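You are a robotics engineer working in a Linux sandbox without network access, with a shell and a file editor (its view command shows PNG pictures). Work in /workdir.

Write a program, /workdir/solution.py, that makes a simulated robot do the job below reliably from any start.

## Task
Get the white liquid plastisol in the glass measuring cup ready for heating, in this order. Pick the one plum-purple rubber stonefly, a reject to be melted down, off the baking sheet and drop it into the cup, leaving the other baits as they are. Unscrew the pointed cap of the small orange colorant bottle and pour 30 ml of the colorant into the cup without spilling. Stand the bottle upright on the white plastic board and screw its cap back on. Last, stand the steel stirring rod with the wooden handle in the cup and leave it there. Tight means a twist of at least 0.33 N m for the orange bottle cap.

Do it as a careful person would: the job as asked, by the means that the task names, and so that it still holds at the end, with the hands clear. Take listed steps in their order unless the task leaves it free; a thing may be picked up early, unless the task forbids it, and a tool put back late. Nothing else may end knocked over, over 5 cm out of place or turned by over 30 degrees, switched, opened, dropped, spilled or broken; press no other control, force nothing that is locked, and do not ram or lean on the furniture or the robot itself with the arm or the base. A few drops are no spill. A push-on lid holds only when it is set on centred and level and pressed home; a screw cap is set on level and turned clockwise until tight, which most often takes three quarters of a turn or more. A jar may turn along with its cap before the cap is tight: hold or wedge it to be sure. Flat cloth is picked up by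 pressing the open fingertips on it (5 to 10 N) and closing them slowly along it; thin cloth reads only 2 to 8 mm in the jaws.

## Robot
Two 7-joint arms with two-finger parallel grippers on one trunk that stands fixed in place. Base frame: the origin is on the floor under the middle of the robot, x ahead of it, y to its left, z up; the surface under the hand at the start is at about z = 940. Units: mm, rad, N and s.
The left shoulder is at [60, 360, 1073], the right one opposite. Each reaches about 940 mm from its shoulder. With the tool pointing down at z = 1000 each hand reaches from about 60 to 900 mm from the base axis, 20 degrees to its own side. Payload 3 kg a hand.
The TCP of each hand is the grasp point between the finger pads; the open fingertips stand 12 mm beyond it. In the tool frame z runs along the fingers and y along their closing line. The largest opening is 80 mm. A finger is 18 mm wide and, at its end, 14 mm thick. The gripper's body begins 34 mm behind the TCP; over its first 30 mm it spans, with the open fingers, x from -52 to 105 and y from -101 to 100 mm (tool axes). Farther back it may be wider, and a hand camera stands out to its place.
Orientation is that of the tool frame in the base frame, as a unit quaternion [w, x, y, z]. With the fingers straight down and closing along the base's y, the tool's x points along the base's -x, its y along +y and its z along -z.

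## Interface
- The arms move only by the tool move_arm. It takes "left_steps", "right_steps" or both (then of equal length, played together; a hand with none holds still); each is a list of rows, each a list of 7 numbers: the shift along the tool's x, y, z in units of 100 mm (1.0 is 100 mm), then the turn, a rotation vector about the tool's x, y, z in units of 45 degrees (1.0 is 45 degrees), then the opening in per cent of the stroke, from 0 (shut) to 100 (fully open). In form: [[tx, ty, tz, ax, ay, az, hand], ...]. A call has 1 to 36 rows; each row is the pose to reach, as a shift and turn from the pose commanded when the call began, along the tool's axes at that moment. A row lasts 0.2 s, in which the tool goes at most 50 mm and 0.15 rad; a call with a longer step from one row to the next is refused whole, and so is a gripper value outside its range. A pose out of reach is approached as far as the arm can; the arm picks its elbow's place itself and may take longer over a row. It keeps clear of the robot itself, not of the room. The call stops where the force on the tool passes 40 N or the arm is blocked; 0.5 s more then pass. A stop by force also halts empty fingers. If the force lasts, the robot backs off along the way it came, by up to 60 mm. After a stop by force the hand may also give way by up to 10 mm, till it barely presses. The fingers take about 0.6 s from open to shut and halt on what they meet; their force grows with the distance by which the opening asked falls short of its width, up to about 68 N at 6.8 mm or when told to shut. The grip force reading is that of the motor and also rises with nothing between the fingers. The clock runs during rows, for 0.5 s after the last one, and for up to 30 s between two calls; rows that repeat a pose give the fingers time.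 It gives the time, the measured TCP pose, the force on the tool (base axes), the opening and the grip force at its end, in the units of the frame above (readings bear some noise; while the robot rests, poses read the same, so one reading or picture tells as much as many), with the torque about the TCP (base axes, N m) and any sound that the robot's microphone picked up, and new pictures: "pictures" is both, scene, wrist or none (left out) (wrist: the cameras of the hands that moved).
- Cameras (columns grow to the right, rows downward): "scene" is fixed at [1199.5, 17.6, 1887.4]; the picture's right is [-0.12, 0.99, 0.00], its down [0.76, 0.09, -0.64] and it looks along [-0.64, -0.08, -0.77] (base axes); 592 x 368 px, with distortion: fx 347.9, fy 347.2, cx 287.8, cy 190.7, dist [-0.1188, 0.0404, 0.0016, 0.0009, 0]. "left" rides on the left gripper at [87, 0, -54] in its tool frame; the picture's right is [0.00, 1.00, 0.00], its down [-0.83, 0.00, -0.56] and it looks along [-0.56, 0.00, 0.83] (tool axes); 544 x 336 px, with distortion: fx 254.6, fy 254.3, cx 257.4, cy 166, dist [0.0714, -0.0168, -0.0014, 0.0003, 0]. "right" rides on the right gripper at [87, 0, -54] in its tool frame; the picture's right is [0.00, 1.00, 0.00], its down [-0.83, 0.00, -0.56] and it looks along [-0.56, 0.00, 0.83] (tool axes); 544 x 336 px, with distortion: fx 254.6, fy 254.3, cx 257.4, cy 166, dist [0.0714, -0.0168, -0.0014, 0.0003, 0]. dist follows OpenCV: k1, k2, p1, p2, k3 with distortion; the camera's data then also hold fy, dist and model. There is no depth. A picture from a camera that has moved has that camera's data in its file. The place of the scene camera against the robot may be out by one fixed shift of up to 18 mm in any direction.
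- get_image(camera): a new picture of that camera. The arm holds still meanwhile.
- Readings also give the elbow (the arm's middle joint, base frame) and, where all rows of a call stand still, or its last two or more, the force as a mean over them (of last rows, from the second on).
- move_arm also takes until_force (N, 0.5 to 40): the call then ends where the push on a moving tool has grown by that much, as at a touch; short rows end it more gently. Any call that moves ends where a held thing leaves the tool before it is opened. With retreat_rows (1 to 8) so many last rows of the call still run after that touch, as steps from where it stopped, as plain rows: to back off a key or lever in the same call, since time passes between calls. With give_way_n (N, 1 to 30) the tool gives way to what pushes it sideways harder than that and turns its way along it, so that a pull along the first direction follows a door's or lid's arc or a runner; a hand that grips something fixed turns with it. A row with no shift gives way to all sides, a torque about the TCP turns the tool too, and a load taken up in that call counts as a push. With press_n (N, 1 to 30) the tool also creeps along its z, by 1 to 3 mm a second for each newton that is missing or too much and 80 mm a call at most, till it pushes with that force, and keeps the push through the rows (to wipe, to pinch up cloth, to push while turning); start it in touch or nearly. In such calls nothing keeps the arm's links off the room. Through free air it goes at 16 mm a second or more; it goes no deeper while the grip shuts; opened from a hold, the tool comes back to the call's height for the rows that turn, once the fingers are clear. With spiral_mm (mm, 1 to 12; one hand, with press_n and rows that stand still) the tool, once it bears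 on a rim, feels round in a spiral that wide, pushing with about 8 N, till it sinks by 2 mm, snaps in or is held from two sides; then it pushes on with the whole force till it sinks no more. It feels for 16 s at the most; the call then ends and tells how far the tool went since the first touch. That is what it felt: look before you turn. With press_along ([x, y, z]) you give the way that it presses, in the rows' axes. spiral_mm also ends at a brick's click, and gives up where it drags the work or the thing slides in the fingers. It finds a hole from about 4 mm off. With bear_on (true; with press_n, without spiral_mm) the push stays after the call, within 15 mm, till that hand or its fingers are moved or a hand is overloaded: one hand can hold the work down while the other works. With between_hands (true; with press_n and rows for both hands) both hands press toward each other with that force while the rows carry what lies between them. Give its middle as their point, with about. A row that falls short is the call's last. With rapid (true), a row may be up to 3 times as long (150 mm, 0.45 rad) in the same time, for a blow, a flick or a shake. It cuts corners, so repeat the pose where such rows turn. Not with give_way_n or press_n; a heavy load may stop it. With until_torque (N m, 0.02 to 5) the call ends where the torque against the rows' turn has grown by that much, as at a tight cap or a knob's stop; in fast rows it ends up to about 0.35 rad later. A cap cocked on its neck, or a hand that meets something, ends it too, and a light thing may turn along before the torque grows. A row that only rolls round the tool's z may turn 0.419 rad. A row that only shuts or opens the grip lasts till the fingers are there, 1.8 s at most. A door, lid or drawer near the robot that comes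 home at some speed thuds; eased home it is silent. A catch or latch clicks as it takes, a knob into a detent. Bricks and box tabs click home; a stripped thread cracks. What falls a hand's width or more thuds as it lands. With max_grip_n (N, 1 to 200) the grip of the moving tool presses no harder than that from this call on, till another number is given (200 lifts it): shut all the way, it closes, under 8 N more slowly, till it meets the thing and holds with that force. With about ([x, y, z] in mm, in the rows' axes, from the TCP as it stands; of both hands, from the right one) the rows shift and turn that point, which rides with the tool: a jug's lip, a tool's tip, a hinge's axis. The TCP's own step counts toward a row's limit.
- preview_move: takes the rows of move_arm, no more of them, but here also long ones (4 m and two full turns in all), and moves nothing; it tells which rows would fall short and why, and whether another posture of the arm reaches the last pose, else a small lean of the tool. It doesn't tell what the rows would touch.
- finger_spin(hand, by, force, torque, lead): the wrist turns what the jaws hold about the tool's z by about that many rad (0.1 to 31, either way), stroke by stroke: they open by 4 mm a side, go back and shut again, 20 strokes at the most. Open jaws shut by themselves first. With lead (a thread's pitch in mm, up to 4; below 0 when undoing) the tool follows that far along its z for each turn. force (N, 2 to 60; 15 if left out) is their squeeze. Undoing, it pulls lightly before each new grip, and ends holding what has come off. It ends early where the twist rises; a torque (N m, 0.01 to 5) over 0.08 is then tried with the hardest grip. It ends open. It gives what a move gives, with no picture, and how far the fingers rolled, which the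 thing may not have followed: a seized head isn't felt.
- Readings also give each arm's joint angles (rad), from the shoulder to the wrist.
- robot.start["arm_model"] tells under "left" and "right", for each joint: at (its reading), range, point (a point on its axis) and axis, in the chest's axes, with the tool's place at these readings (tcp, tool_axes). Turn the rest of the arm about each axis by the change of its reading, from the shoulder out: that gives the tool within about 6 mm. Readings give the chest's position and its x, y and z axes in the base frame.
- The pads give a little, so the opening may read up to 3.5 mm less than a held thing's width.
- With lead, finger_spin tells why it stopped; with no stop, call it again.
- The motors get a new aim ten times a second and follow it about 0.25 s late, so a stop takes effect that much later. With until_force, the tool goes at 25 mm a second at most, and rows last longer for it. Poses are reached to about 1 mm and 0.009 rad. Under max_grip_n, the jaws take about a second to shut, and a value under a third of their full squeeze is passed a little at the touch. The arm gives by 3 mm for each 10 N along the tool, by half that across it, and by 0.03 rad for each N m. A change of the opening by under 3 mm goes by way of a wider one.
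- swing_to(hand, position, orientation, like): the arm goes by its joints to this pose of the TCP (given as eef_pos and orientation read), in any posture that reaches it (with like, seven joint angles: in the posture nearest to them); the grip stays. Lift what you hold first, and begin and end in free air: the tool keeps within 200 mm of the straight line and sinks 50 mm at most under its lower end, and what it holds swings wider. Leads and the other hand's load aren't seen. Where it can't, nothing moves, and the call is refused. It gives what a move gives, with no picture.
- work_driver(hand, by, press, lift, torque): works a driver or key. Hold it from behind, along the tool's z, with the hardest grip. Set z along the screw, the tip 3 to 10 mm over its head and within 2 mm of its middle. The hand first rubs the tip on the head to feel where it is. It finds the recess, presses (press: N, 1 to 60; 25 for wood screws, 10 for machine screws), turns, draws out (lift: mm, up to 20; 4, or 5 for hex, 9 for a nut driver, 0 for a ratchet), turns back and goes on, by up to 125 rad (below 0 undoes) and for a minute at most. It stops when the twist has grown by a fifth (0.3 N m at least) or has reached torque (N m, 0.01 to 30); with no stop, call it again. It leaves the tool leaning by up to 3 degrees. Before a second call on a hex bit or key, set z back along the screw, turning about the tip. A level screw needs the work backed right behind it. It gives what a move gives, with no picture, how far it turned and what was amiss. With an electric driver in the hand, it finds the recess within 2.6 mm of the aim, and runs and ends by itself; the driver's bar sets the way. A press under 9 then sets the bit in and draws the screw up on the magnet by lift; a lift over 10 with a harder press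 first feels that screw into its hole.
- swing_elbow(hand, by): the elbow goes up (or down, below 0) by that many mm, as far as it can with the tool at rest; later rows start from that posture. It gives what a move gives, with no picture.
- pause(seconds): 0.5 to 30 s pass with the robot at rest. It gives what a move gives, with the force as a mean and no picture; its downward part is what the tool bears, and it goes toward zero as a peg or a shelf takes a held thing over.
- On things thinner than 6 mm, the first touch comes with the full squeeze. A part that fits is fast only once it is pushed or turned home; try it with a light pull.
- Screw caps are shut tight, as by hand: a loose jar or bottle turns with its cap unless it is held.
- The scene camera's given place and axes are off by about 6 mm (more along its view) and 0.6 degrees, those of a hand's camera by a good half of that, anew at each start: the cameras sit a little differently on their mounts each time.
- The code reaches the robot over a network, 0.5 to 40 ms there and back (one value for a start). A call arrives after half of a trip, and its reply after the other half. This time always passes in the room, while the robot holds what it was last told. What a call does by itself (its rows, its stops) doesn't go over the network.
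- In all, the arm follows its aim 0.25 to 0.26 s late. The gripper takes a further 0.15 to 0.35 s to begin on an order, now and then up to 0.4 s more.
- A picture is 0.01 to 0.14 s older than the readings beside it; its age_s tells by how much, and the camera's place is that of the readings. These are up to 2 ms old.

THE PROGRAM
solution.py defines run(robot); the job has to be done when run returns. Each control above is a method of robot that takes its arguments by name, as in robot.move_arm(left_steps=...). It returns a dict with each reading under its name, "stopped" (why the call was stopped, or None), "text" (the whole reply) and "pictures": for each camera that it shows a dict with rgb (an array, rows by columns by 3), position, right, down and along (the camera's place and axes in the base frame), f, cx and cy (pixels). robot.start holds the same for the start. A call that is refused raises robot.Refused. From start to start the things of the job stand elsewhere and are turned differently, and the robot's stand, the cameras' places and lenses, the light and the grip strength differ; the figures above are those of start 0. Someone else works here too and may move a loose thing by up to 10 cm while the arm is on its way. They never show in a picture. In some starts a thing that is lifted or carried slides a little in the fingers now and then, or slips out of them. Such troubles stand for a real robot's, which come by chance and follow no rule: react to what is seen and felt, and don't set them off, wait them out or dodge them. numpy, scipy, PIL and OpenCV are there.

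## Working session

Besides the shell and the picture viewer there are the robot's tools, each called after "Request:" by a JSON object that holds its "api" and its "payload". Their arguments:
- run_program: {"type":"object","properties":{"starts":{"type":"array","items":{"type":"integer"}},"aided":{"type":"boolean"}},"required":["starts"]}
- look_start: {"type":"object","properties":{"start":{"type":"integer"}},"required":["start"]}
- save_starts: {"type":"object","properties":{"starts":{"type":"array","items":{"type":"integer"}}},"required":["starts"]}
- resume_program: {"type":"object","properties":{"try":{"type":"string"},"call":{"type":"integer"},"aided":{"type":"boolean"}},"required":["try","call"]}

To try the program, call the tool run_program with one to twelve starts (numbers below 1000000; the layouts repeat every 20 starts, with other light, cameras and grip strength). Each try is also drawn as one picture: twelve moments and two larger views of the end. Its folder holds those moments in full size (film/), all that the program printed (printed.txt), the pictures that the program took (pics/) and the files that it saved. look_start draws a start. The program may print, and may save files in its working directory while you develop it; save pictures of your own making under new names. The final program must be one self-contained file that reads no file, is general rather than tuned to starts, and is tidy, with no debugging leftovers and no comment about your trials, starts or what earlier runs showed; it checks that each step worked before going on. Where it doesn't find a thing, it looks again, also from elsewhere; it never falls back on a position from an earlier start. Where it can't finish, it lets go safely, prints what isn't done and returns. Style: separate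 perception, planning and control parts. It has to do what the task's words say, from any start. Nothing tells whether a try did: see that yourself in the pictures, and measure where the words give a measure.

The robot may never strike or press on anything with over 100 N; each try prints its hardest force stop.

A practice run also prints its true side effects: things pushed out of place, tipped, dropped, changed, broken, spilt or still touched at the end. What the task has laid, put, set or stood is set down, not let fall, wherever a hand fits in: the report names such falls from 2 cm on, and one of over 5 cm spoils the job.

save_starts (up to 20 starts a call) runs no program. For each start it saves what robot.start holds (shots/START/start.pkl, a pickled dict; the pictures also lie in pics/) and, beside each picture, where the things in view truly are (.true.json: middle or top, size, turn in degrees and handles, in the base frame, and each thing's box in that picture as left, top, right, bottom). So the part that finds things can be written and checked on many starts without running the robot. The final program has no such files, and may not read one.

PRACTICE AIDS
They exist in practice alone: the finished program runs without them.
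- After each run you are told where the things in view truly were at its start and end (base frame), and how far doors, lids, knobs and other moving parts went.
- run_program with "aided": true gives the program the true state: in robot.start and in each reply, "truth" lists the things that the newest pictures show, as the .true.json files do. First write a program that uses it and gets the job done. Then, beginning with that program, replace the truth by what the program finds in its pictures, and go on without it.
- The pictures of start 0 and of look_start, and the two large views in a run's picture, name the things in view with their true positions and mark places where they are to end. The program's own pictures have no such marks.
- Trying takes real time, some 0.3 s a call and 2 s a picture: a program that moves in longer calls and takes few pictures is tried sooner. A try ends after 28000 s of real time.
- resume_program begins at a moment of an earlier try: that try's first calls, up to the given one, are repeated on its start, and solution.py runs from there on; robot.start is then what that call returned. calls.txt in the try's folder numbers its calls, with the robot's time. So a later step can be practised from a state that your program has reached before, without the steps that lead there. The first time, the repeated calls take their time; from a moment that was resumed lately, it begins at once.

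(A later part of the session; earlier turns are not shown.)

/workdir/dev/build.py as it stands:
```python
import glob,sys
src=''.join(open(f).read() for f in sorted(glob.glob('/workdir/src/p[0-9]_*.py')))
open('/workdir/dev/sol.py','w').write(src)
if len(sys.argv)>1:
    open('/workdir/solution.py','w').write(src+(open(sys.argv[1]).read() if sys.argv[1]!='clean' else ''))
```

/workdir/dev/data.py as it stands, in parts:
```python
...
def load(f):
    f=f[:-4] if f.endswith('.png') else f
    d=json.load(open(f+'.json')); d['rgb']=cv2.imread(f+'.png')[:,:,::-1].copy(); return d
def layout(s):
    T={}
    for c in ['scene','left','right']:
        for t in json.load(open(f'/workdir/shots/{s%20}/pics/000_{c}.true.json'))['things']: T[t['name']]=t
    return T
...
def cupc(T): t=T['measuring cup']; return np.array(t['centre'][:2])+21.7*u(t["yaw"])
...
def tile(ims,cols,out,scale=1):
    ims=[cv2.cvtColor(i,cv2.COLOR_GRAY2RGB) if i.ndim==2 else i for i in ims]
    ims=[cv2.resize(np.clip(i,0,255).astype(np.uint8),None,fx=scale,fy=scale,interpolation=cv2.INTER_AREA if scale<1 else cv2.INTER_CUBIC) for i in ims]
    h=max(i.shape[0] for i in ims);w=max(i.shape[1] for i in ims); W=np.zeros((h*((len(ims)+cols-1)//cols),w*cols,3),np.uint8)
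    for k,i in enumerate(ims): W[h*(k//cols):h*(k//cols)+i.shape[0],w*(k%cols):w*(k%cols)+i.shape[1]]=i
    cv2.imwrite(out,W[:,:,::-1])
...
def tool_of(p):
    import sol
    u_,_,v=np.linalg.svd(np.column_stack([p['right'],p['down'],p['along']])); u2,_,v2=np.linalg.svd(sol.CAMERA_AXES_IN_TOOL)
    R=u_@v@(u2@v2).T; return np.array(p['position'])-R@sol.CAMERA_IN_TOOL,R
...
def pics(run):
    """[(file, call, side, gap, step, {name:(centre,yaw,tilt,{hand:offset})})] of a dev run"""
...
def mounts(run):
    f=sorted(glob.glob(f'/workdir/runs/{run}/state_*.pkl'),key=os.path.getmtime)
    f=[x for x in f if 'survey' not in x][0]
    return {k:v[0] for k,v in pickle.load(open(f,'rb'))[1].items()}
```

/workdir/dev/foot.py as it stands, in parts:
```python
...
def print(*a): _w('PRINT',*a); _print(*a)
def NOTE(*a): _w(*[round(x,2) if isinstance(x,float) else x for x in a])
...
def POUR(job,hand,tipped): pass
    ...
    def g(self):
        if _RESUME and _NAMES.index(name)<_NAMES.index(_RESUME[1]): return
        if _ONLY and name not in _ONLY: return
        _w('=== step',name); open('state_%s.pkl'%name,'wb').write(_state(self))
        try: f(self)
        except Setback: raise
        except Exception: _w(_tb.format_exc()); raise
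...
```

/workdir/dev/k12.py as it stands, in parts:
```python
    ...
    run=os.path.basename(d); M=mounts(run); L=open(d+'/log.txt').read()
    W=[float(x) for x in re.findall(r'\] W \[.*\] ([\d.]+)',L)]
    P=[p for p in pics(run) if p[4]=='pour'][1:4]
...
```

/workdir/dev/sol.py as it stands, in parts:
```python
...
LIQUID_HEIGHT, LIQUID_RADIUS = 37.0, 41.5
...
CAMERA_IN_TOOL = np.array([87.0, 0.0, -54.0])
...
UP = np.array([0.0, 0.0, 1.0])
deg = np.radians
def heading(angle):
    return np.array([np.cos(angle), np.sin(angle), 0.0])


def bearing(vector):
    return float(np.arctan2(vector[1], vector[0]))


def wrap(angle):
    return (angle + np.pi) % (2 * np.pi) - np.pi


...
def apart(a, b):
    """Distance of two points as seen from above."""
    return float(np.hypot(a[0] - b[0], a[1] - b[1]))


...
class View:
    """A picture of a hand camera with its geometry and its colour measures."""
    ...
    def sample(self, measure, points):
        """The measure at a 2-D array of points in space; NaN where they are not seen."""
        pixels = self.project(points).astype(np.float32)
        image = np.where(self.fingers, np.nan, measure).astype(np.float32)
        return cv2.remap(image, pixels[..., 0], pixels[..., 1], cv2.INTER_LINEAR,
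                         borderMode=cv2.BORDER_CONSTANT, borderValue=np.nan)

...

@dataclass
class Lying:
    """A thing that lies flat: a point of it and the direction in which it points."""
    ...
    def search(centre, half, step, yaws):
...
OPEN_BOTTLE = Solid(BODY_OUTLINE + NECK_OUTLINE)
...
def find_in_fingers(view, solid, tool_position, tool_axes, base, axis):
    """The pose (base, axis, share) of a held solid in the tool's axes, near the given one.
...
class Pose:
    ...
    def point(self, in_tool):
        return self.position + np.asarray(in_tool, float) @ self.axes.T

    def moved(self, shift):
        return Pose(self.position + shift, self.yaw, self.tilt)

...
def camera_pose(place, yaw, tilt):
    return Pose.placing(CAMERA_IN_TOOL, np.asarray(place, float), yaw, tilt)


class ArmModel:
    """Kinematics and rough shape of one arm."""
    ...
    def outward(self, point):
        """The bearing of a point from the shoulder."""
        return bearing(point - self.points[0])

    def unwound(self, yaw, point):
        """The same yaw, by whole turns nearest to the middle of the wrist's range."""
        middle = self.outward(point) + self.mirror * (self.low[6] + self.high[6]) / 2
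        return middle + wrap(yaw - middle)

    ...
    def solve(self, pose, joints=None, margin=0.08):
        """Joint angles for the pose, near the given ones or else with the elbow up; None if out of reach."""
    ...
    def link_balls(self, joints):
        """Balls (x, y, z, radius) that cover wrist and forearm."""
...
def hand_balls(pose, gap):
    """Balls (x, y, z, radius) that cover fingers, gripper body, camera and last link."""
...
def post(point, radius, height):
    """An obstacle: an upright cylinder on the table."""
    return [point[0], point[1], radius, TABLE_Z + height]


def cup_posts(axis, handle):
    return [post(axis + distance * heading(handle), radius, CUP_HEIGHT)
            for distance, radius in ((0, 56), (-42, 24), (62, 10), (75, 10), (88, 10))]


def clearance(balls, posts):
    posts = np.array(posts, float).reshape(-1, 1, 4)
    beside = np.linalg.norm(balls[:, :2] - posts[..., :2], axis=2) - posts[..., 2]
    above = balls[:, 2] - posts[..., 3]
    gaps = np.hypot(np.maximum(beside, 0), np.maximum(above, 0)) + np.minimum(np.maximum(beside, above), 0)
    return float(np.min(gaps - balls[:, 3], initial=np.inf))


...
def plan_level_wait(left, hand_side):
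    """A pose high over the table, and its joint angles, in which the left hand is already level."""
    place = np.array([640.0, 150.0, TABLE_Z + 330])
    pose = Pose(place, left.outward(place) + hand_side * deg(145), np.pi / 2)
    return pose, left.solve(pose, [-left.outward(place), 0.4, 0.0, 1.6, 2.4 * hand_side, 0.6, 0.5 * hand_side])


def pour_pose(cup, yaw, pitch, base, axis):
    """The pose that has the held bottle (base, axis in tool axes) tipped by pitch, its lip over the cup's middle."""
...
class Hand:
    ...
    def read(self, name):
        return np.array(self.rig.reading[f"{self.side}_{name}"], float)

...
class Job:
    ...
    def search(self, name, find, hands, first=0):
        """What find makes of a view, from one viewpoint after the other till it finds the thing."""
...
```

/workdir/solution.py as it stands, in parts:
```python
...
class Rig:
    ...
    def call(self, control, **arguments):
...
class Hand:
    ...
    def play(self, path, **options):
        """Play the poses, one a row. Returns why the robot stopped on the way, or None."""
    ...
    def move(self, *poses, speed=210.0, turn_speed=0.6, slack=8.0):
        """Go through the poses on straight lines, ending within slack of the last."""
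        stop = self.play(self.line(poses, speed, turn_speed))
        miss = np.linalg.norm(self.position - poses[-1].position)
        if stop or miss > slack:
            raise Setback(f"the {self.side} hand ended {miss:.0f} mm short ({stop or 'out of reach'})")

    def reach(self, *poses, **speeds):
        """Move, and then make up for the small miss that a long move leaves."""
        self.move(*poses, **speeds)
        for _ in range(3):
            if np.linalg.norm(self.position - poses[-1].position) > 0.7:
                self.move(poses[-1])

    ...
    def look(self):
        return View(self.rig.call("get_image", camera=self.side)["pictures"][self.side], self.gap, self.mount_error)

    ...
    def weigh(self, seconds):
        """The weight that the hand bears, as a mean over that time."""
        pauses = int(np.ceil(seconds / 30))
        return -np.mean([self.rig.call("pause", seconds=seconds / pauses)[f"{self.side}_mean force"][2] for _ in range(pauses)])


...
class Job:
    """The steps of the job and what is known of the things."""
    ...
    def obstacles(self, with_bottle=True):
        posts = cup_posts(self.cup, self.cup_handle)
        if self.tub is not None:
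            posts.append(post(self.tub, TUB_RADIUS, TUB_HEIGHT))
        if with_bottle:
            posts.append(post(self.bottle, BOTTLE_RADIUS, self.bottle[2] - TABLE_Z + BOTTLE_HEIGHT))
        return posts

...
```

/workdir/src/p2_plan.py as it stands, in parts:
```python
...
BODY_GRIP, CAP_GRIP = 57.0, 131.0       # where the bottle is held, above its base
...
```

View /tmp/a.png

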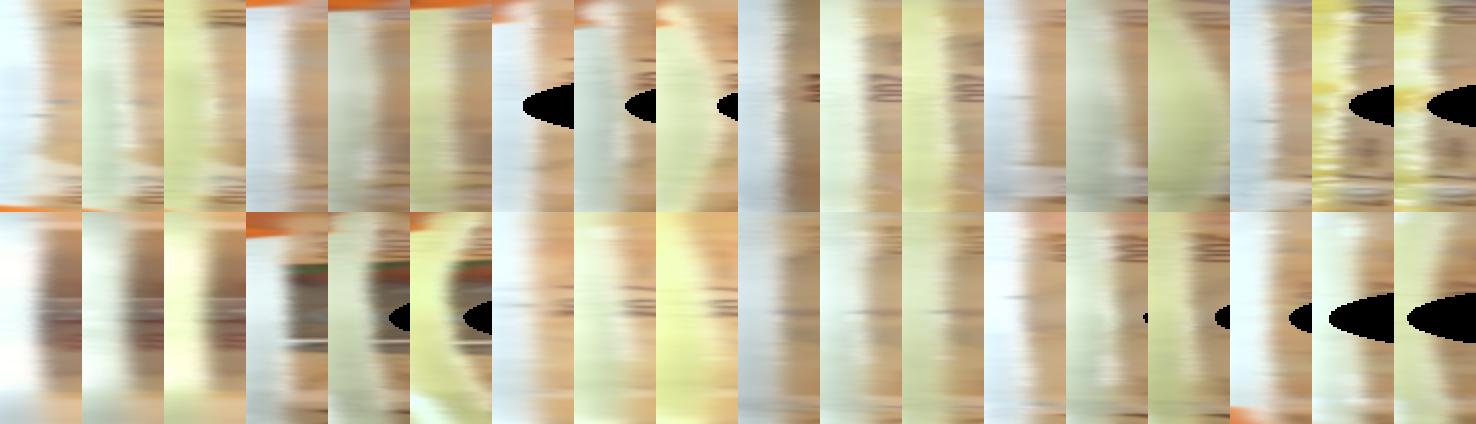

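```bash
cd /workdir && python3 - <<'E'
s=open('src/p2_plan.py').read()
s=s.replace('''@dataclass
class RodPlan:''','''def ball_gap(balls, others):
    return float(np.min(np.linalg.norm(balls[:, None, :3] - others[:, :3], axis=2) - balls[:, 3:] - others[:, 3]))


def plan_gauge(right, cup, handle, posts, left_balls):
    """A pose in which the right camera sees the liquid from the side while the left hand pours, or None."""
    best, most = None, -np.inf
    for side, distance in product(deg(np.arange(-130, 21, 10)), (200, 230)):
        place = cup + distance * heading(side) + (LIQUID_HEIGHT + 75) * UP
        pose = camera_pose(place, right.unwound(side + np.pi, place), deg(-35))
        joints = right.solve(pose)
        if joints is None:
            continue
        balls = np.vstack([hand_balls(pose, 24), hand_balls(pose.moved(100 * UP), 24), right.link_balls(joints)])
        room = min(clearance(balls, posts), ball_gap(balls, left_balls) - 15)
        worth = min(room, 20) + 30 * min(abs(wrap(side - handle)), deg(50)) - 0.2 * distance - 3 * abs(side - deg(-70))
        if room > 5 and worth > most:
            best, most = pose, worth
    return best


@dataclass
class RodPlan:''')
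open('src/p2_plan.py','w').write(s)
E
cat > dev/k13.py <<'E'
import sys; sys.path.insert(0,'/workdir/dev')
import sol,numpy as np,time
from sol import *
from data import *
np.set_printoptions(precision=2,suppress=True)
for s in range(20):
    st=pickle.load(open(f'/workdir/shots/{s}/start.pkl','rb')); T=layout(s)
    L,R=ArmModel(st,'left'),ArmModel(st,'right')
    cup=np.r_[cupc(T),940]; h=np.radians(T['measuring cup']['yaw'])+np.pi
    tub=[v for k,v in T.items() if 'tub' in k][0]['centre']
    posts=cup_posts(cup,h)+[post(tub,57,65)]
    out=[]
    for hs in (1,-1):
        yaw=L.outward(cup)+hs*deg(100); B=[]; j=plan_level_wait(L,hs)[1]
        for p in (20,45,60,75,100):
            pose=pour_pose(cup,yaw,deg(p),np.array([-57.,0,0]),np.array([1.,0,0])); j=L.solve(pose,j)
            if j is None: break
            if p>50: B+=[hand_balls(pose,42),L.link_balls(j)]
        if j is None: out.append('unreach'); continue
        B=np.vstack(B); g=plan_gauge(R,cup,h,posts,B)
        out.append(None if g is None else (round(np.degrees(wrap(g.yaw-np.pi))),round(apart(g.point(CAMERA_IN_TOOL),cup)),round(ball_gap(hand_balls(g,24),B)),round(clearance(hand_balls(g,24),posts)),R.solve(g)))
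    print(s,cup[:2].round(),round(np.degrees(wrap(h))),out)
E
python3 dev/build.py; python3 dev/k13.py | sed 's/array//g'
```

```text
0 [456. -65.] 54 [(-70, 200, 47, 32, ([ 0.29, -0.15, -0.05,  2.33,  0.67,  1.14, -2.02])), (-50, 230, 44, 62, ([ 0.2 ,  0.09,  0.01,  2.01,  0.54,  1.39, -2.26]))]
1 [442. -16.] -144 [(-70, 200, 46, 32, ([ 0.4 , -0.16, -0.05,  2.34,  0.7 ,  1.08, -1.94])), (-40, 230, 55, 62, ([ 0.31,  0.19,  0.02,  1.87,  0.51,  1.45, -2.28]))]
2 [355.   7.] -44 [(-100, 200, 36, 32, ([ 0.86, -0.69, -0.16,  2.89,  0.58,  0.51, -1.14])), (-20, 230, 72, 29, ([ 0.48,  0.19,  0.01,  1.86,  0.44,  1.53, -2.41]))]Traceback (most recent call last):
  File "/workdir/dev/k13.py", line 10, in <module>
    tub=[v for k,v in T.items() if 'tub' in k][0]['centre']
        ~~~~~~~~~~~~~~~~~~~~~~~~~~~~~~~~~~~~~~^^^
IndexError: list index out of range
```

```bash
cd /workdir && sed -i "s/tub=\[v for k,v in T.items() if 'tub' in k\]\[0\]\['centre'\]/tub=([v for k,v in T.items() if 'tub' in k]+[dict(centre=[700,160])])[0]['centre']/" dev/k13.py; python3 dev/k13.py | sed 's/array//g' | cut -c1-200; cat runs/021_start114/calls.txt | sed -n 82,87p | cut -c1-150
```

```text
0 [456. -65.] 54 [(-70, 200, 47, 32, ([ 0.29, -0.15, -0.05,  2.33,  0.67,  1.14, -2.02])), (-50, 230, 44, 62, ([ 0.2 ,  0.09,  0.01,  2.01,  0.54,  1.39, -2.26]))]
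1 [442. -16.] -144 [(-70, 200, 46, 32, ([ 0.4 , -0.16, -0.05,  2.34,  0.7 ,  1.08, -1.94])), (-40, 230, 55, 62, ([ 0.31,  0.19,  0.02,  1.87,  0.51,  1.45, -2.28]))]
2 [355.   7.] -44 [(-100, 200, 36, 32, ([ 0.86, -0.69, -0.16,  2.89,  0.58,  0.51, -1.14])), (-20, 230, 72, 29, ([ 0.48,  0.19,  0.01,  1.86,  0.44,  1.53, -2.41]))]
3 [532.  18.] -49 [(-100, 200, 32, 32, ([ 0.52, -0.14, -0.05,  2.38,  0.81,  0.67, -1.51])), (-30, 230, 56, 24, ([ 0.33,  0.65,  0.04,  1.17,  0.44,  1.72, -2.28]))]
4 [467.  99.] -136 [(-70, 200, 41, 32, ([ 0.53,  0.05,  0.02,  2.11,  0.74,  0.98, -1.79])), (-30, 230, 53, 43, ([ 0.46,  0.54,  0.04,  1.36,  0.49,  1.58, -2.19]))]
5 [453.  69.] -179 [(-70, 200, 42, 32, ([ 0.52, -0.03, -0.  ,  2.2 ,  0.74,  1.  , -1.83])), (-30, 230, 57, 57, ([ 0.44,  0.44,  0.04,  1.51,  0.49,  1.56, -2.24]))]
6 [386.  24.] 26 [(-70, 200, 46, 32, ([ 0.58, -0.26, -0.08,  2.46,  0.73,  0.98, -1.84])), (-40, 230, 56, 62, ([ 0.42,  0.08,  0.01,  2.02,  0.56,  1.37, -2.22]))]
7 [475. 118.] -71 [(-120, 200, 31, 32, ([ 0.96, -0.19, -0.1 ,  2.54,  0.47,  0.21, -0.63])), (-30, 230, 49, 52, ([ 0.48,  0.6 ,  0.05,  1.26,  0.49,  1.61, -2.16]))]
8 [401. -30.] -36 [(-90, 200, 39, 32, ([ 0.58, -0.51, -0.14,  2.71,  0.71,  0.78, -1.59])), (-50, 230, 47, 21, ([ 0.32, -0.04, -0.02,  2.18,  0.58,  1.32, -2.21]))]
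9 [430.  78.] 117 [(-70, 200, 43, 23, ([ 0.57, -0.07, -0.02,  2.26,  0.75,  0.96, -1.81])), (-30, 230, 58, 57, ([ 0.47,  0.38,  0.04,  1.59,  0.5 ,  1.52, -2.23]))]
10 [426.  19.] -146 [(-70, 200, 45, 32, ([ 0.49, -0.16, -0.05,  2.35,  0.72,  1.02, -1.88])), (-40, 230, 53, 62, ([ 0.37,  0.18,  0.02,  1.89,  0.54,  1.41, -2.23]))]
11 [399.  97.] 38 [(-70, 200, 43, 32, ([ 0.66, -0.12, -0.03,  2.32,  0.77,  0.91, -1.77])), (-30, 230, 58, 62, ([ 0.52,  0.33,  0.04,  1.68,  0.52,  1.47, -2.21]))]
12 [512. 103.] 139 [(-70, 200, 39, 26, ([ 0.46,  0.17,  0.05,  1.96,  0.71,  1.03, -1.79])), (-30, 230, 48, 52, ([ 0.43,  0.73,  0.05,  1.06,  0.48,  1.7 , -2.16]))]
13 [386.  36.] 54 [(-70, 200, 46, 32, ([ 0.6 , -0.24, -0.08,  2.44,  0.73,  0.96, -1.83])), (-40, 230, 55, 62, ([ 0.44,  0.09,  0.01,  2.  ,  0.56,  1.36, -2.2 ]))]
14 [423. 162.] -55 [(-110, 200, 31, 32, ([ 1.05, -0.17, -0.1 ,  2.51,  0.59,  0.26, -0.8 ])), (-20, 230, 59, 42, ([ 0.6 ,  0.68,  0.05,  1.13,  0.47,  1.68, -2.18]))]
15 [477.  63.] 59 [(-70, 200, 42, 32, ([ 0.46,  0.03,  0.01,  2.14,  0.73,  1.03, -1.85])), (-30, 230, 56, 62, ([ 0.41,  0.51,  0.04,  1.4 ,  0.48,  1.6 , -2.24]))]
16 [421.  22.] 59 [(-70, 200, 45, 32, ([ 0.51, -0.17, -0.05,  2.36,  0.73,  1.01, -1.88])), (-40, 230, 53, 62, ([ 0.38,  0.17,  0.02,  1.9 ,  0.54,  1.4 , -2.23]))]
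17 [420. -34.] 102 [(-70, 200, 47, 22, ([ 0.41, -0.24, -0.07,  2.42,  0.69,  1.08, -1.95])), (-40, 230, 58, 60, ([ 0.3 ,  0.11,  0.01,  1.97,  0.51,  1.44, -2.31]))]
18 [499.  -3.] 142 [(-70, 200, 44, 27, ([ 0.33,  0.01,  0.  ,  2.14,  0.69,  1.11, -1.94])), (-40, 230, 48, 52, ([ 0.28,  0.37,  0.03,  1.61,  0.5 ,  1.52, -2.25]))]
19 [421.  26.] -98 [(-50, 230, 58, 62, ([ 0.38,  0.06,  0.01,  2.06,  0.6 ,  1.29, -2.13])), (-40, 230, 53, 62, ([ 0.39,  0.18,  0.02,  1.9 ,  0.54,  1.4 , -2.22]))]
82 150.2 s move_arm
83 153.4 s move_arm
84 153.4 s get_image
85 159.1 s move_arm
86 159.1 s get_image
87 160.9 s move_arm
```

```bash
cd /workdir && python3 - <<'E'
s=open('src/p2_plan.py').read()
s=s.replace('''        joints = right.solve(pose)
        if joints is None:
            continue
        balls = np.vstack([hand_balls(pose, 24)''','''        joints = right.solve(pose)
        if joints is None or joints[3] > 2.55 or joints[5] < 0.6:
            continue
        balls = np.vstack([hand_balls(pose, 24)''').replace("- 3 * abs(side - deg(-70))","- 3 * abs(side - deg(-60))")
open('src/p2_plan.py','w').write(s)
E
cat > dev/conf.py <<'E'
_ONLY=['survey','open_bottle','pour']
def _pour(self):
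    hand,right=self.left,self.right
    base, axis = np.array([-BODY_GRIP, 0, 0]), np.array([1.0, 0, 0])
    yaw = hand.model.outward(self.cup) + self.stand.hand_side * deg(100)
    def tipped(pitch): return pour_pose(self.cup, yaw, deg(pitch), base, axis)
    hand.move(hand.pose.moved(20 * UP), tipped(20).moved(40 * UP), tipped(45), tipped(60), speed=150.0)
    j=hand.read("joint angles"); B=[]
    for p in (60,75,100):
        j=hand.model.solve(tipped(p),j); B+=[hand_balls(tipped(p),42),hand.model.link_balls(j)]
    g=plan_gauge(right.model,self.cup,self.cup_handle,self.obstacles(False),np.vstack(B))
    NOTE('gauge',g,self.cup,self.cup_handle)
    right.move(g.moved(110*UP)); right.reach(g,speed=120.0); NOTE(right.read('joint angles'),right.read('elbow'))
    right.look()
    hand.reach(tipped(75), speed=80.0, turn_speed=0.3)
    def w():
        ws=[hand.weigh(30) for _ in range(4)]; NOTE('W',np.array(ws)*1000,np.mean(ws)*1000); right.look()
    def pour(peak,hold):
        n=int(np.ceil((peak-75)/7)); up=list(np.linspace(75,peak,n+1)[1:])
        ang=up+[peak]*hold+up[::-1][1:]+[75,75]
        NOTE('POUR',peak,hold,hand.play([tipped(a) for a in ang]),np.degrees(hand.pose.tilt)); right.look(); self.rig.call('pause',seconds=2.0); right.look()
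    right.look(); w(); pour(96,9); w()
    for a in [(90,3),(96,2),(96,4),(96,8),(102,2)]: pour(*a)
    w(); pour(110,25); w(); hand.look()
    right.move(g.moved(110*UP))
Job.pour=_pour
E
python3 dev/build.py dev/foot.py && python3 -c "
import ast;ast.parse(open('solution.py').read());ast.parse(open('dev/conf.py').read())"; python3 dev/k13.py | sed 's/array//g' | cut -c1-200 | sed -n '3,4p;8,9p;15p'
```

```text
2 [355.   7.] -44 [(-60, 230, 61, 22, ([ 0.48, -0.26, -0.08,  2.43,  0.66,  1.14, -2.02])), (-20, 230, 72, 29, ([ 0.48,  0.19,  0.01,  1.86,  0.44,  1.53, -2.41]))]
3 [532.  18.] -49 [(-100, 200, 32, 32, ([ 0.52, -0.14, -0.05,  2.38,  0.81,  0.67, -1.51])), (-30, 230, 56, 24, ([ 0.33,  0.65,  0.04,  1.17,  0.44,  1.72, -2.28]))]
7 [475. 118.] -71 [(-30, 230, 48, 52, ([ 0.48,  0.6 ,  0.05,  1.26,  0.49,  1.61, -2.16])), (-30, 230, 49, 52, ([ 0.48,  0.6 ,  0.05,  1.26,  0.49,  1.61, -2.16]))]
8 [401. -30.] -36 [(-70, 200, 48, 19, ([ 0.45, -0.29, -0.09,  2.47,  0.69,  1.06, -1.93])), (-50, 230, 47, 21, ([ 0.32, -0.04, -0.02,  2.18,  0.58,  1.32, -2.21]))]
14 [423. 162.] -55 [(-80, 230, 64, 30, ([ 0.71, -0.07, -0.02,  2.29,  0.8 ,  0.76, -1.6 ])), (-20, 230, 59, 42, ([ 0.6 ,  0.68,  0.05,  1.13,  0.47,  1.68, -2.18]))]
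```

Request:
{"api": "run_program", "payload": {"starts": [112,113,114], "aided": true}}

```text
start 112: the program ran to its end; ended at 683 s after 121 calls; force stops 0; side effects: dropper orange tipped; dropper orange is still touched; dropper orange/cap is still touched; picture: runs/022_start112/film.png
truly, at the start (base frame, mm): plum stonefly middle [704.0, 289.0, 947.0], turned 37.0 degrees; measuring cup middle [496.0, 117.0, 998.0], turned -41.0 degrees; orange colorant bottle middle [378.0, 76.0, 1003.0], turned 151.0 degrees; white board top [743.0, -191.0, 950.0], turned -45.0 degrees; stirring rod middle [307.0, 186.0, 948.0], turned 63.0 degrees; orange bottle cap middle [378.0, 76.0, 1080.0], turned 151.0 degrees; tub lid middle [703.0, 161.0, 999.0], turned -45.0 degrees
truly, at the end (base frame, mm): plum stonefly middle [704.0, 289.0, 947.0], turned 37.0 degrees; measuring cup middle [496.0, 117.0, 998.0], turned -41.0 degrees; orange colorant bottle middle [473.0, 56.0, 1113.0], turned -52.0 degrees; white board top [743.0, -191.0, 950.0], turned -45.0 degrees; stirring rod middle [307.0, 186.0, 948.0], turned 63.0 degrees; orange bottle cap middle [627.0, 34.0, 1175.0], turned -154.0 degrees; tub lid middle [703.0, 161.0, 999.0], turned -45.0 degrees; bait tub middle [703.0, 161.0, 974.0], turned -45.0 degrees; amber grub middle [771.0, 152.0, 949.0]; olive grub middle [796.0, 166.0, 949.0], turned -43.0 degrees; olive grub middle [839.0, 103.0, 949.0], turned -43.0 degrees; olive grub middle [811.0, 180.0, 949.0], turned -43.0 degrees; olive grub middle [853.0, 116.0, 949.0], turned -44.0 degrees; olive grub middle [827.0, 191.0, 949.0], turned -43.0 degrees; plastic board middle [743.0, -191.0, 945.0], turned -45.0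 degrees; olive grub middle [868.0, 129.0, 949.0], turned -43.0 degrees
truly, parts that move: tool drawer slides from 0 (shut) to 300 (open) mm: 0 at the start, 0 to 0 on the way, 0 at the end; hook drawer slides from 0 (shut) to 300 (open) mm: 0 at the start, 0 to 0 on the way, 0 at the end
Done.

start 113: the program ran to its end; ended at 687 s after 120 calls; force stops 0; side effects: dropper orange tipped; dropper orange is still touched; dropper orange/cap is still touched; picture: runs/022_start113/film.png
truly, at the start (base frame, mm): plum stonefly middle [739.0, 253.0, 947.0], turned 37.0 degrees; measuring cup middle [399.0, 54.0, 998.0], turned -126.0 degrees; orange colorant bottle middle [523.0, 19.0, 1003.0], turned 48.0 degrees; white board top [778.0, -226.0, 950.0], turned -45.0 degrees; stirring rod middle [499.0, 148.0, 948.0], turned 132.0 degrees; orange bottle cap middle [523.0, 19.0, 1080.0], turned 48.0 degrees; tub lid middle [738.0, 126.0, 999.0], turned -45.0 degrees; black stonefly middle [675.0, 392.0, 947.0], turned 10.0 degrees; plastisol puck middle [738.0, 126.0, 967.0], turned -45.0 degrees; bait tub middle [738.0, 126.0, 974.0], turned -45.0 degrees
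truly, at the end (base frame, mm): plum stonefly middle [739.0, 253.0, 947.0], turned 37.0 degrees; measuring cup middle [399.0, 54.0, 998.0], turned -126.0 degrees; orange colorant bottle middle [421.0, 88.0, 1114.0], turned -21.0 degrees; white board top [778.0, -226.0, 950.0], turned -45.0 degrees; stirring rod middle [499.0, 148.0, 948.0], turned 132.0 degrees; orange bottle cap middle [422.0, -59.0, 1175.0], turned 54.0 degrees; hook drawer middle [553.0, 64.0, 835.0], slid to 0.0 (shut 0.0, open 300.0); tub lid middle [738.0, 126.0, 999.0], turned -45.0 degrees; plastisol puck middle [738.0, 126.0, 967.0], turned -45.0 degrees; bait tub middle [738.0, 126.0, 974.0], turned -45.0 degrees; amber grub middle [807.0, 116.0, 949.0]; baking sheet middle [788.0, 231.0, 952.0], turned -43.0 degrees; black stonefly middle [675.0, 392.0, 947.0], turned 10.0 degrees; olive grub middle [832.0, 130.0, 949.0], turned -43.0 degrees
truly, parts that move: tool drawer slides from 0 (shut) to 300 (open) mm: 0 at the start, 0 to 0 on the way, 0 at the end; hook drawer slides from 0 (shut) to 300 (open) mm: 0 at the start, 0 to 0 on the way, 0 at the end
Done.

start 114: the program ran to its end; ended at 685 s after 122 calls; force stops 0; side effects: dropper orange tipped; dropper orange is still touched; dropper orange/cap is still touched; picture: runs/022_start114/film.png
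truly, at the start (base frame, mm): plum stonefly middle [704.0, 289.0, 947.0], turned 37.0 degrees; measuring cup middle [435.0, 144.0, 998.0], turned 125.0 degrees; orange colorant bottle middle [506.0, -76.0, 1003.0], turned 147.0 degrees; white board top [742.0, -191.0, 950.0], turned -45.0 degrees; stirring rod middle [339.0, 211.0, 948.0], turned 45.0 degrees; orange bottle cap middle [506.0, -76.0, 1080.0], turned 147.0 degrees; plastic board middle [742.0, -191.0, 945.0], turned -45.0 degrees
truly, at the end (base frame, mm): plum stonefly middle [704.0, 289.0, 947.0], turned 37.0 degrees; measuring cup middle [435.0, 144.0, 998.0], turned 125.0 degrees; orange colorant bottle middle [443.0, 217.0, 1113.0], turned 147.0 degrees; white board top [742.0, -191.0, 950.0], turned -45.0 degrees; stirring rod middle [339.0, 211.0, 948.0], turned 45.0 degrees; orange bottle cap middle [446.0, 29.0, 1173.0], turned 149.0 degrees; tub lid middle [703.0, 161.0, 999.0], turned -45.0 degrees; plastisol puck middle [703.0, 161.0, 967.0], turned -45.0 degrees; bait tub middle [703.0, 161.0, 974.0], turned -45.0 degrees; black stonefly middle [640.0, 427.0, 947.0], turned 10.0 degrees; baking sheet middle [752.0, 266.0, 952.0], turned -43.0 degrees; black stonefly middle [659.0, 463.0, 947.0], turned 5.0 degrees; brown stonefly middle [701.0, 430.0, 947.0], turned 125.0 degrees; brown stonefly middle [725.0, 394.0, 947.0], turned 105.0 degrees; amber grub middle [771.0, 152.0, 949.0]; olive grub middle [796.0, 166.0, 949.0], turned -43.0 degrees
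truly, parts that move: tool drawer slides from 0 (shut) to 300 (open) mm: 0 at the start, 0 to 0 on the way, 0 at the end; hook drawer slides from 0 (shut) to 300 (open) mm: 0 at the start, 0 to 0 on the way, 0 at the end
Done.
```

```bash
cd /workdir/dev && grep -h "\] W \|gauge\|POUR\|  !" ../runs/022_*/log.txt | grep -v "finger_spin\|changed by" | cut -c1-170; cat > r3.py <<'E'
from data import *
ims=[]
for s in (112,113,114):
    P=[p for p in pics('022_start%d'%s) if p[4]=='pour' and p[2]=='right']
    print([p[1] for p in P])
    ims+=[load(P[k][0])['rgb'] for k in (2,5,-1)]
tile(ims,3,'/tmp/a.png')
E
python3 r3.py
```

```text
[61 135s 234] gauge Pose(position=array([ 623.15,   39.96, 1057.67]), yaw=np.float64(2.617993877991495), tilt=np.float64(-0.6108652381980153)) [512.51 103.84 940.  ] 2.44
[63 140s 250]   ! move_arm ['right hand out of reach, approached as far as the arm can: row 3 (row 3: the arm is stretched; short by 4.0 mm and 0.017 rad)']
[75 270s 456] W [1120. 1060. 1070. 1070.] 1080.0
[77 274s 497] POUR 96 9 None 14.96
[84 398s 808] W [850. 880. 880. 880.] 872.5
[86 401s 824] POUR 90 3 None 14.75
[90 406s 858] POUR 96 2 None 15.12
[94 412s 886] POUR 96 4 None 14.96
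[98 418s 923] POUR 96 8 None 15.02
[102 423s 956] POUR 102 2 None 15.11
[109 548s 1265] W [610. 630. 610. 640.] 622.5
[111 556s 1305] POUR 110 25 None 14.85
[118 681s 1744] W [330. 340. 340. 390.] 350.0
[63 143s 246] gauge Pose(position=array([ 420.24,  -54.99, 1057.67]), yaw=np.float64(1.9198621771937627), tilt=np.float64(-0.6108652381980153)) [386.8   36.87 940.  ] 0.9
[74 274s 462] W [1080. 1060. 1120. 1120.] 1095.0
[76 278s 504] POUR 96 9 None 14.97
[83 403s 833] W [770. 780. 820. 770.] 785.0
[85 406s 851] POUR 90 3 None 15.21
[89 411s 878] POUR 96 2 None 14.76
[93 416s 909] POUR 96 4 None 15.17
[97 422s 946] POUR 96 8 None 15.11
[101 428s 978] POUR 102 2 None 14.86
[108 553s 1306] W [600. 550. 610. 550.] 577.5
[110 561s 1344] POUR 110 25 None 15.16
[117 685s 1808] W [340. 330. 290. 320.] 320.0
[63 140s 254] gauge Pose(position=array([ 444.38,   34.52, 1057.67]), yaw=np.float64(1.7453292519943298), tilt=np.float64(-0.6108652381980153)) [422.2  160.33 940.  ] 5.3
[76 273s 478] W [1030. 1100. 1070. 1080.] 1070.0
[78 276s 518] POUR 96 9 None 15.11
[85 401s 820] W [790. 870. 800. 820.] 820.0
[87 404s 836] POUR 90 3 None 14.76
[91 409s 865] POUR 96 2 None 15.23
[95 415s 894] POUR 96 4 None 14.96
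[99 421s 933] POUR 96 8 None 15.2
[103 426s 967] POUR 102 2 None 14.7
[110 551s 1292] W [560. 630. 600. 600.] 597.5
[112 559s 1339] POUR 110 25 None 15.04
[119 684s 1992] W [370. 350. 350. 300.] 342.5
[67, 71, 76, 78, 80, 85, 87, 89, 91, 93, 95, 97, 99, 101, 103, 105, 110, 112, 114, 119]
[67, 70, 75, 77, 79, 84, 86, 88, 90, 92, 94, 96, 98, 100, 102, 104, 109, 111, 113, 118]
[67, 72, 77, 79, 81, 86, 88, 90, 92, 94, 96, 98, 100, 102, 104, 106, 111, 113, 115, 120]
```

View /tmp/a.png

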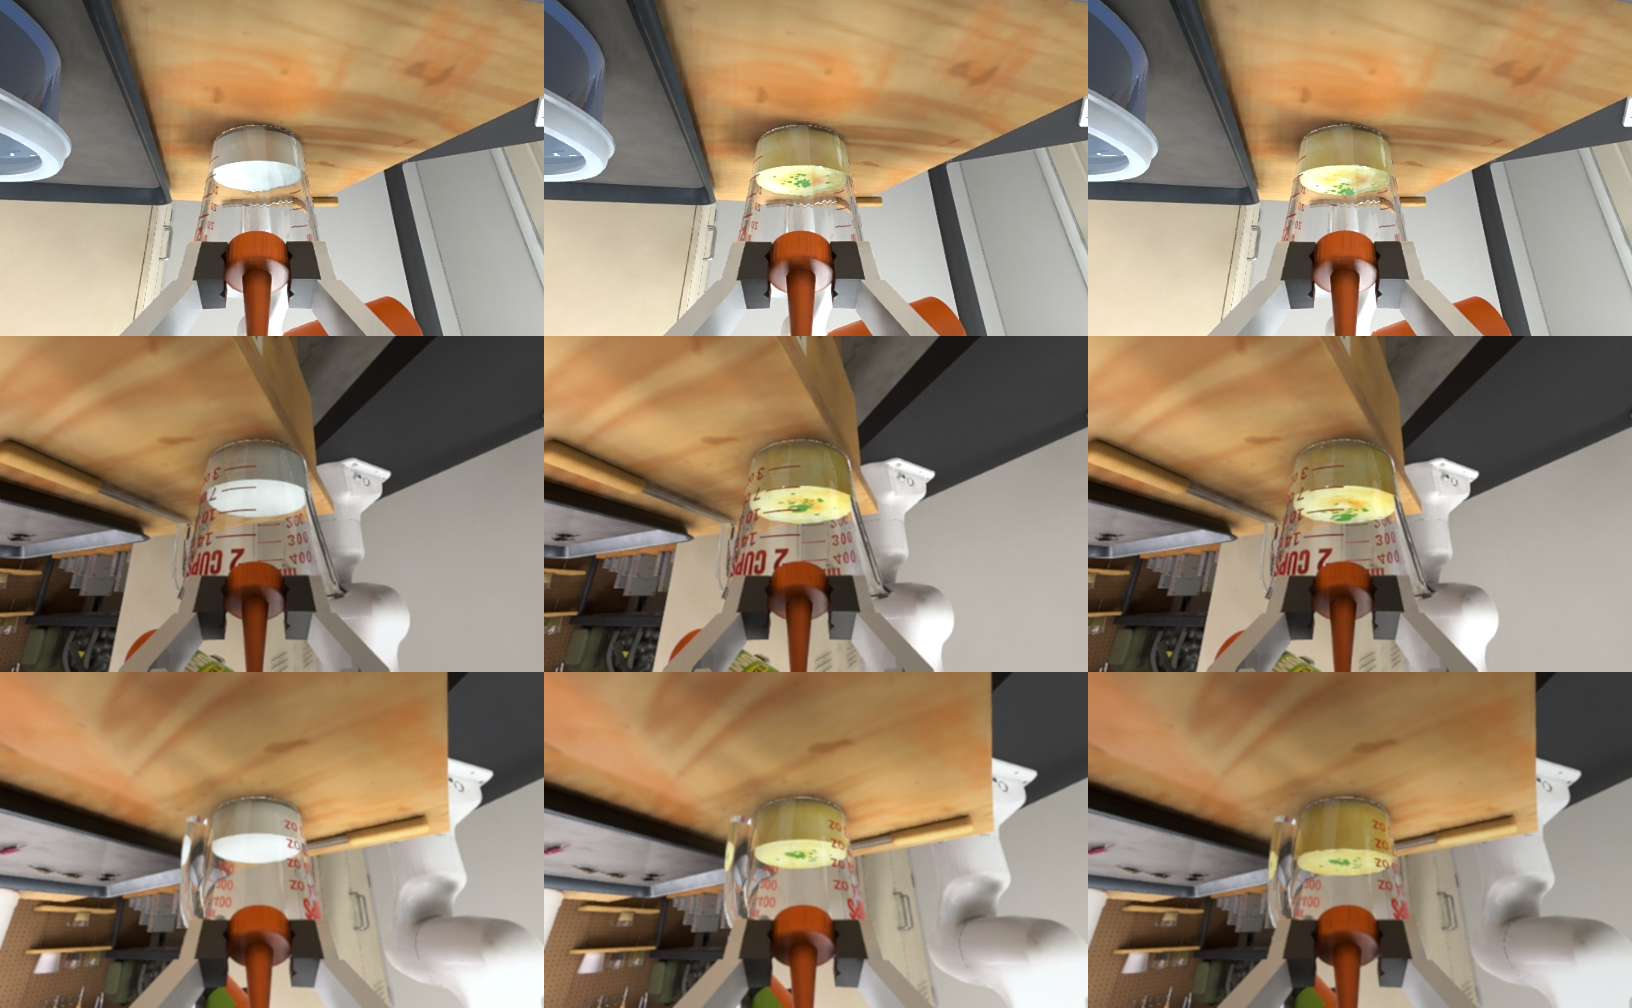

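```bash
cd /workdir/dev && cat > k14.py <<'E'
import sys; sys.path.insert(0,'/workdir/dev')
import sol,numpy as np,time
from sol import *
from data import *
np.set_printoptions(precision=2,suppress=True,linewidth=200)
H=np.arange(20,65,0.1); rad=lambda h:41.5+(h-37)*0.13
def prof(v,c,far):
    a0=bearing(v.origin-c)+far*np.pi; A=a0+np.radians(np.arange(-50,51,2.))
    G=c+H[None,:,None]*UP+rad(H)[None,:,None]*np.array([heading(a) for a in A])[:,None]
    return G
ims=[]
for s in (112,113,114):
    run='022_start%d'%s; M=mounts(run); L=open('/workdir/runs/%s/log.txt'%run).read()
    W=np.array([float(x) for x in re.findall(r'\] W \[.*\] ([\d.]+)',L)]); print(run,(W[0]-W)/9.81)
    P=[p for p in pics(run) if p[4]=='pour' and p[2]=='right']
    c=np.r_[cupc(layout(s)),940]; E=[]
    for f,n,side,gap,step,T in P:
        v=View(load(f),gap,M[side]); e=[]
        for far in (0,1):
            G=prof(v,c,far); S=v.sample(v.rgb[...,1],G); g=ndimage.gaussian_filter1d(S,6,axis=1,order=1)*(1-2*far)
            k=np.clip(g,0,None).mean(0).argmax(); w=np.abs(H-H[k])<2.5
            e.append(H[(g*w).argmax(1)])
            if n in (P[2][1],P[5][1],P[-1][1]): ims.append(np.stack([v.sample(v.rgb[...,k],G) for k in range(3)],-1).transpose(1,0,2)[::-2].repeat(2,1))
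        E.append(e)
    E=np.array(E); D=E-E[2]
    print(' abs',np.median(E[2],axis=1)); 
    from scipy.stats import trim_mean
    print(' near',trim_mean(D[:,0],0.25,axis=1)); print(' far ',trim_mean(D[:,1],0.25,axis=1)); print(' sd',np.median(np.abs(D[5]-np.median(D[5],axis=1)[:,None]),axis=1))
tile(ims,18,'/tmp/a.png')
E
python3 k14.py
```

```text
022_start112 [ 0.   21.15 46.64 74.41]
 abs [36.6 38.1]
 near [0.07 0.   0.   4.45 4.32 4.28 4.27 4.3  4.2  4.31 4.25 4.27 4.32 4.32 4.27 4.33 4.31 4.22 4.35 4.29]
 far  [0.1  0.   0.   5.16 5.07 5.14 5.06 5.09 5.02 5.09 5.04 5.15 5.07 5.09 5.04 5.09 5.08 5.09 5.16 5.21]
 sd [0.2 0.4]
022_start113 [ 0.   31.6  52.75 79.  ]
 abs [35.6 37.1]
 near [ 0.02 -0.03  0.    6.56  5.84  5.93  5.94  5.91  5.83  5.87  6.    5.89  5.93  5.89  5.77  5.9   5.87  6.    5.9   5.87]
 far  [0.2  0.   0.   6.77 6.03 6.15 6.13 6.1  6.05 6.07 6.2  6.06 6.1  6.07 6.   6.1  6.08 6.33 6.17 6.17]
 sd [0.5 0.5]
022_start114 [ 0.   25.48 48.17 74.16]
 abs [35.  37.1]
 near [ 0.01  0.    0.    5.71  5.53  5.54  5.57  5.56  5.57  5.54  5.61  5.58  5.55  5.55  5.56  5.54  5.57 13.89 13.83 13.61]
 far  [ 0.13  0.    0.    5.73  5.71  5.7   5.7   5.73  5.73  5.73  5.78  5.72  5.74  5.72  5.72  5.74  5.73 14.03 13.91 13.47]
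 sd [0.1 0.2]
```

View /tmp/a.png

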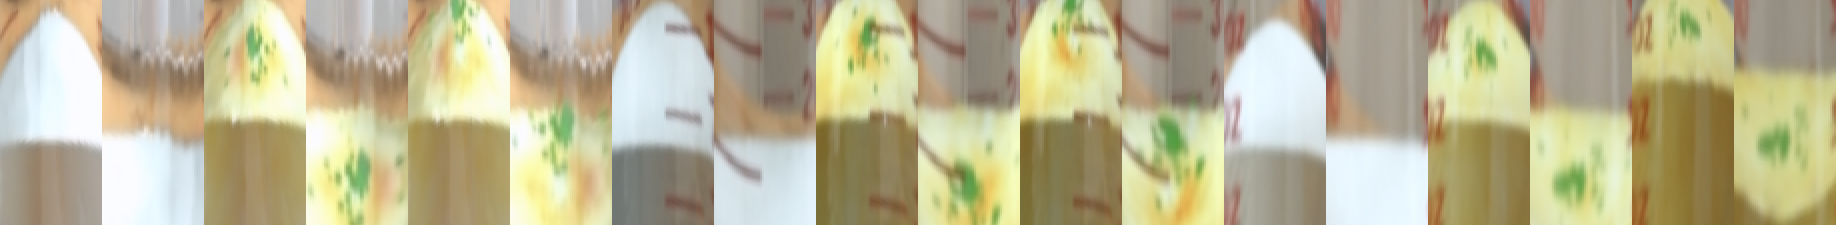

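```bash
cd /workdir/dev && cat > r3.py <<'E'
from data import *
ims=[]
for s in (112,113,114):
    P=[p for p in pics('022_start%d'%s) if p[4]=='pour' and p[2]=='right']
    for k in (2,3,4,5,9,13,16,17,19):
        ims.append(load(P[k][0])['rgb'][95:225,195:320][::-1,::-1])
tile(ims,9,'/tmp/a.png',1.5)
E
python3 r3.py
```

```text
(no output)
```

View /tmp/a.png

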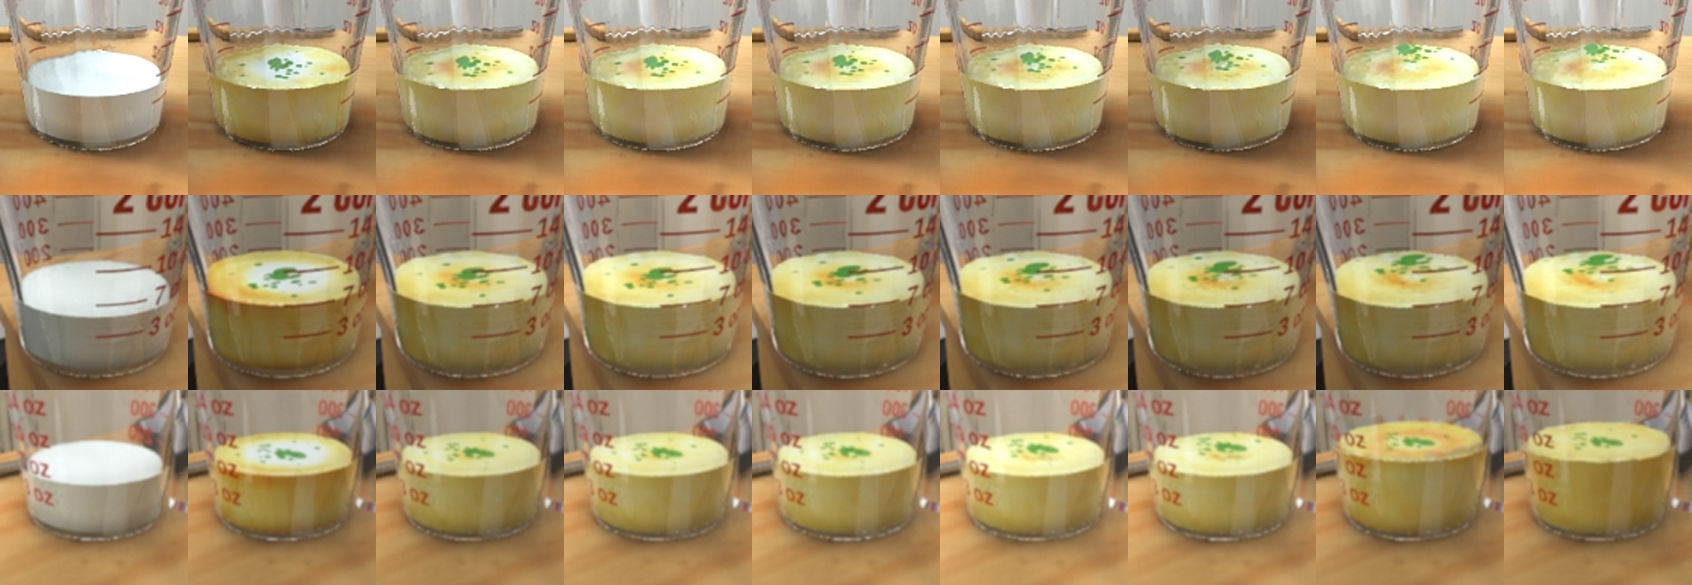

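```bash
cd /workdir/dev && cat > k15.py <<'E'
import sys; sys.path.insert(0,'/workdir/dev')
import sol,numpy as np,time
from sol import *
from data import *
sol.DEBUG=lambda *a:0
np.set_printoptions(precision=2,suppress=True,linewidth=200)
for d in sorted(glob.glob('/workdir/runs/02[12]_*')):
    run=os.path.basename(d); L=open(d+'/log.txt').read(); M=mounts(run)
    C=[l.split() for l in open(d+'/calls.txt') if l[0].isdigit() or l.strip()[0].isdigit()]; t={int(c[0]):float(c[1]) for c in C}
    W=np.array([float(x) for x in re.findall(r'\] W \[.*\] ([\d.]+)',L)])
    if run<'022': calls=[(int(re.search(r'\[(\d+) [^\n]*\] stop ',L).group(1)),)+tuple(map(int,re.search(r'POURED (\d+) (\d+)',L).groups()))]
    else: calls=[tuple(map(int,m)) for m in re.findall(r'\[(\d+) [^\n]*\] POUR (\d+) (\d+)',L)]
    P=[p for p in pics(run) if p[4] in('pour','open_bottle') and p[2]=='left'][-1]
    f,n,side,gap,step,T=P; p=load(f); v=View(p,gap,M[side]); pos,R=tool_of(p)
    b,a,sh=find_in_fingers(v,OPEN_BOTTLE,pos,R,np.array([-57.,0,0]),np.array([1.,0,0]))
    print(run,W.round(),'g %.1f'%((1087-W[1])/9.81),[(pk,h,round(t[c]-t[c-1]-0.5-0.2*(2*int(np.ceil((pk-75)/7))+h+1),2)) for c,pk,h in calls],'lean %.1f'%np.degrees(np.arctan2(a[2],a[0])),T['bottle'][2],T['bottle'][3])
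E
python3 k15.py | sed 's/array//g'
```

```text
021_start104 [1093.  790.] g 30.3 [(102, 7, 0.1)] lean -0.6 74 {'l': ([9.2, 0. , 0.5])}
021_start106 [1080.  855.] g 23.6 [(96, 9, 0.1)] lean 0.3 75 {'l': ([ 7.4, -0.1, -2.5])}
021_start107 [1113.  933.] g 15.7 [(110, 1, 0.1)] lean -1.3 74 {'l': ([ 6.2,  0.1, -1. ])}
021_start109 [1092.  827.] g 26.5 [(110, 4, 0.0)] lean 1.0 75 {'l': ([ 6.6, -0.1,  0.5])}
021_start110 [1085.  857.] g 23.5 [(110, 4, 0.0)] lean -0.2 75 {'l': ([5. , 0.2, 0.8])}
021_start111 [1085.  737.] g 35.7 [(96, 16, -0.0)] lean -1.8 76 {'l': ([6.7, 0.1, 0.4])}
021_start112 [1082.  930.] g 16.0 [(102, 3, -0.0)] lean 2.0 75 {'l': ([ 8. , -0.2,  0.1])}
021_start113 [1078.  810.] g 28.2 [(96, 9, -0.0)] lean -0.3 74 {'l': ([ 7.2, -0.1,  0.1])}
021_start114 [1098.  767.] g 32.7 [(96, 16, -0.0)] lean 1.8 75 {'l': ([ 6.5, -0.4, -0.4])}
021_start115 [1090.  928.] g 16.2 [(102, 3, -0.0)] lean 0.7 75 {'l': ([ 6.7, -0.2, -1. ])}
021_start116 [1077.  833.] g 25.9 [(102, 7, 0.1)] lean -0.9 75 {'l': ([ 8.1, -0.1, -0.1])}
021_start117 [1103.  935.] g 15.5 [(110, 1, 0.0)] lean -0.8 75 {'l': ([ 6.4,  0.1, -1.5])}
022_start112 [1080.  872.  622.  350.] g 21.9 [(96, 9, 0.1), (90, 3, 0.1), (96, 2, 0.1), (96, 4, 0.1), (96, 8, 0.1), (102, 2, 0.1), (110, 25, 0.1)] lean 2.2 75 {'l': ([ 7.1, -0.4,  0.8])}
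022_start113 [1095.  785.  578.  320.] g 30.8 [(96, 9, -0.0), (90, 3, 0.1), (96, 2, 0.1), (96, 4, 0.1), (96, 8, 0.1), (102, 2, 0.1), (110, 25, 0.1)] lean 0.9 75 {'l': ([ 5.9, -0.4,  0.5])}
022_start114 [1070.  820.  598.  342.] g 27.2 [(96, 9, 0.1), (90, 3, 0.1), (96, 2, 0.1), (96, 4, 0.1), (96, 8, 0.2), (102, 2, 0.1), (110, 25, 0.1)] lean 1.8 75 {'l': ([ 6.3, -0. ,  0.1])}
```

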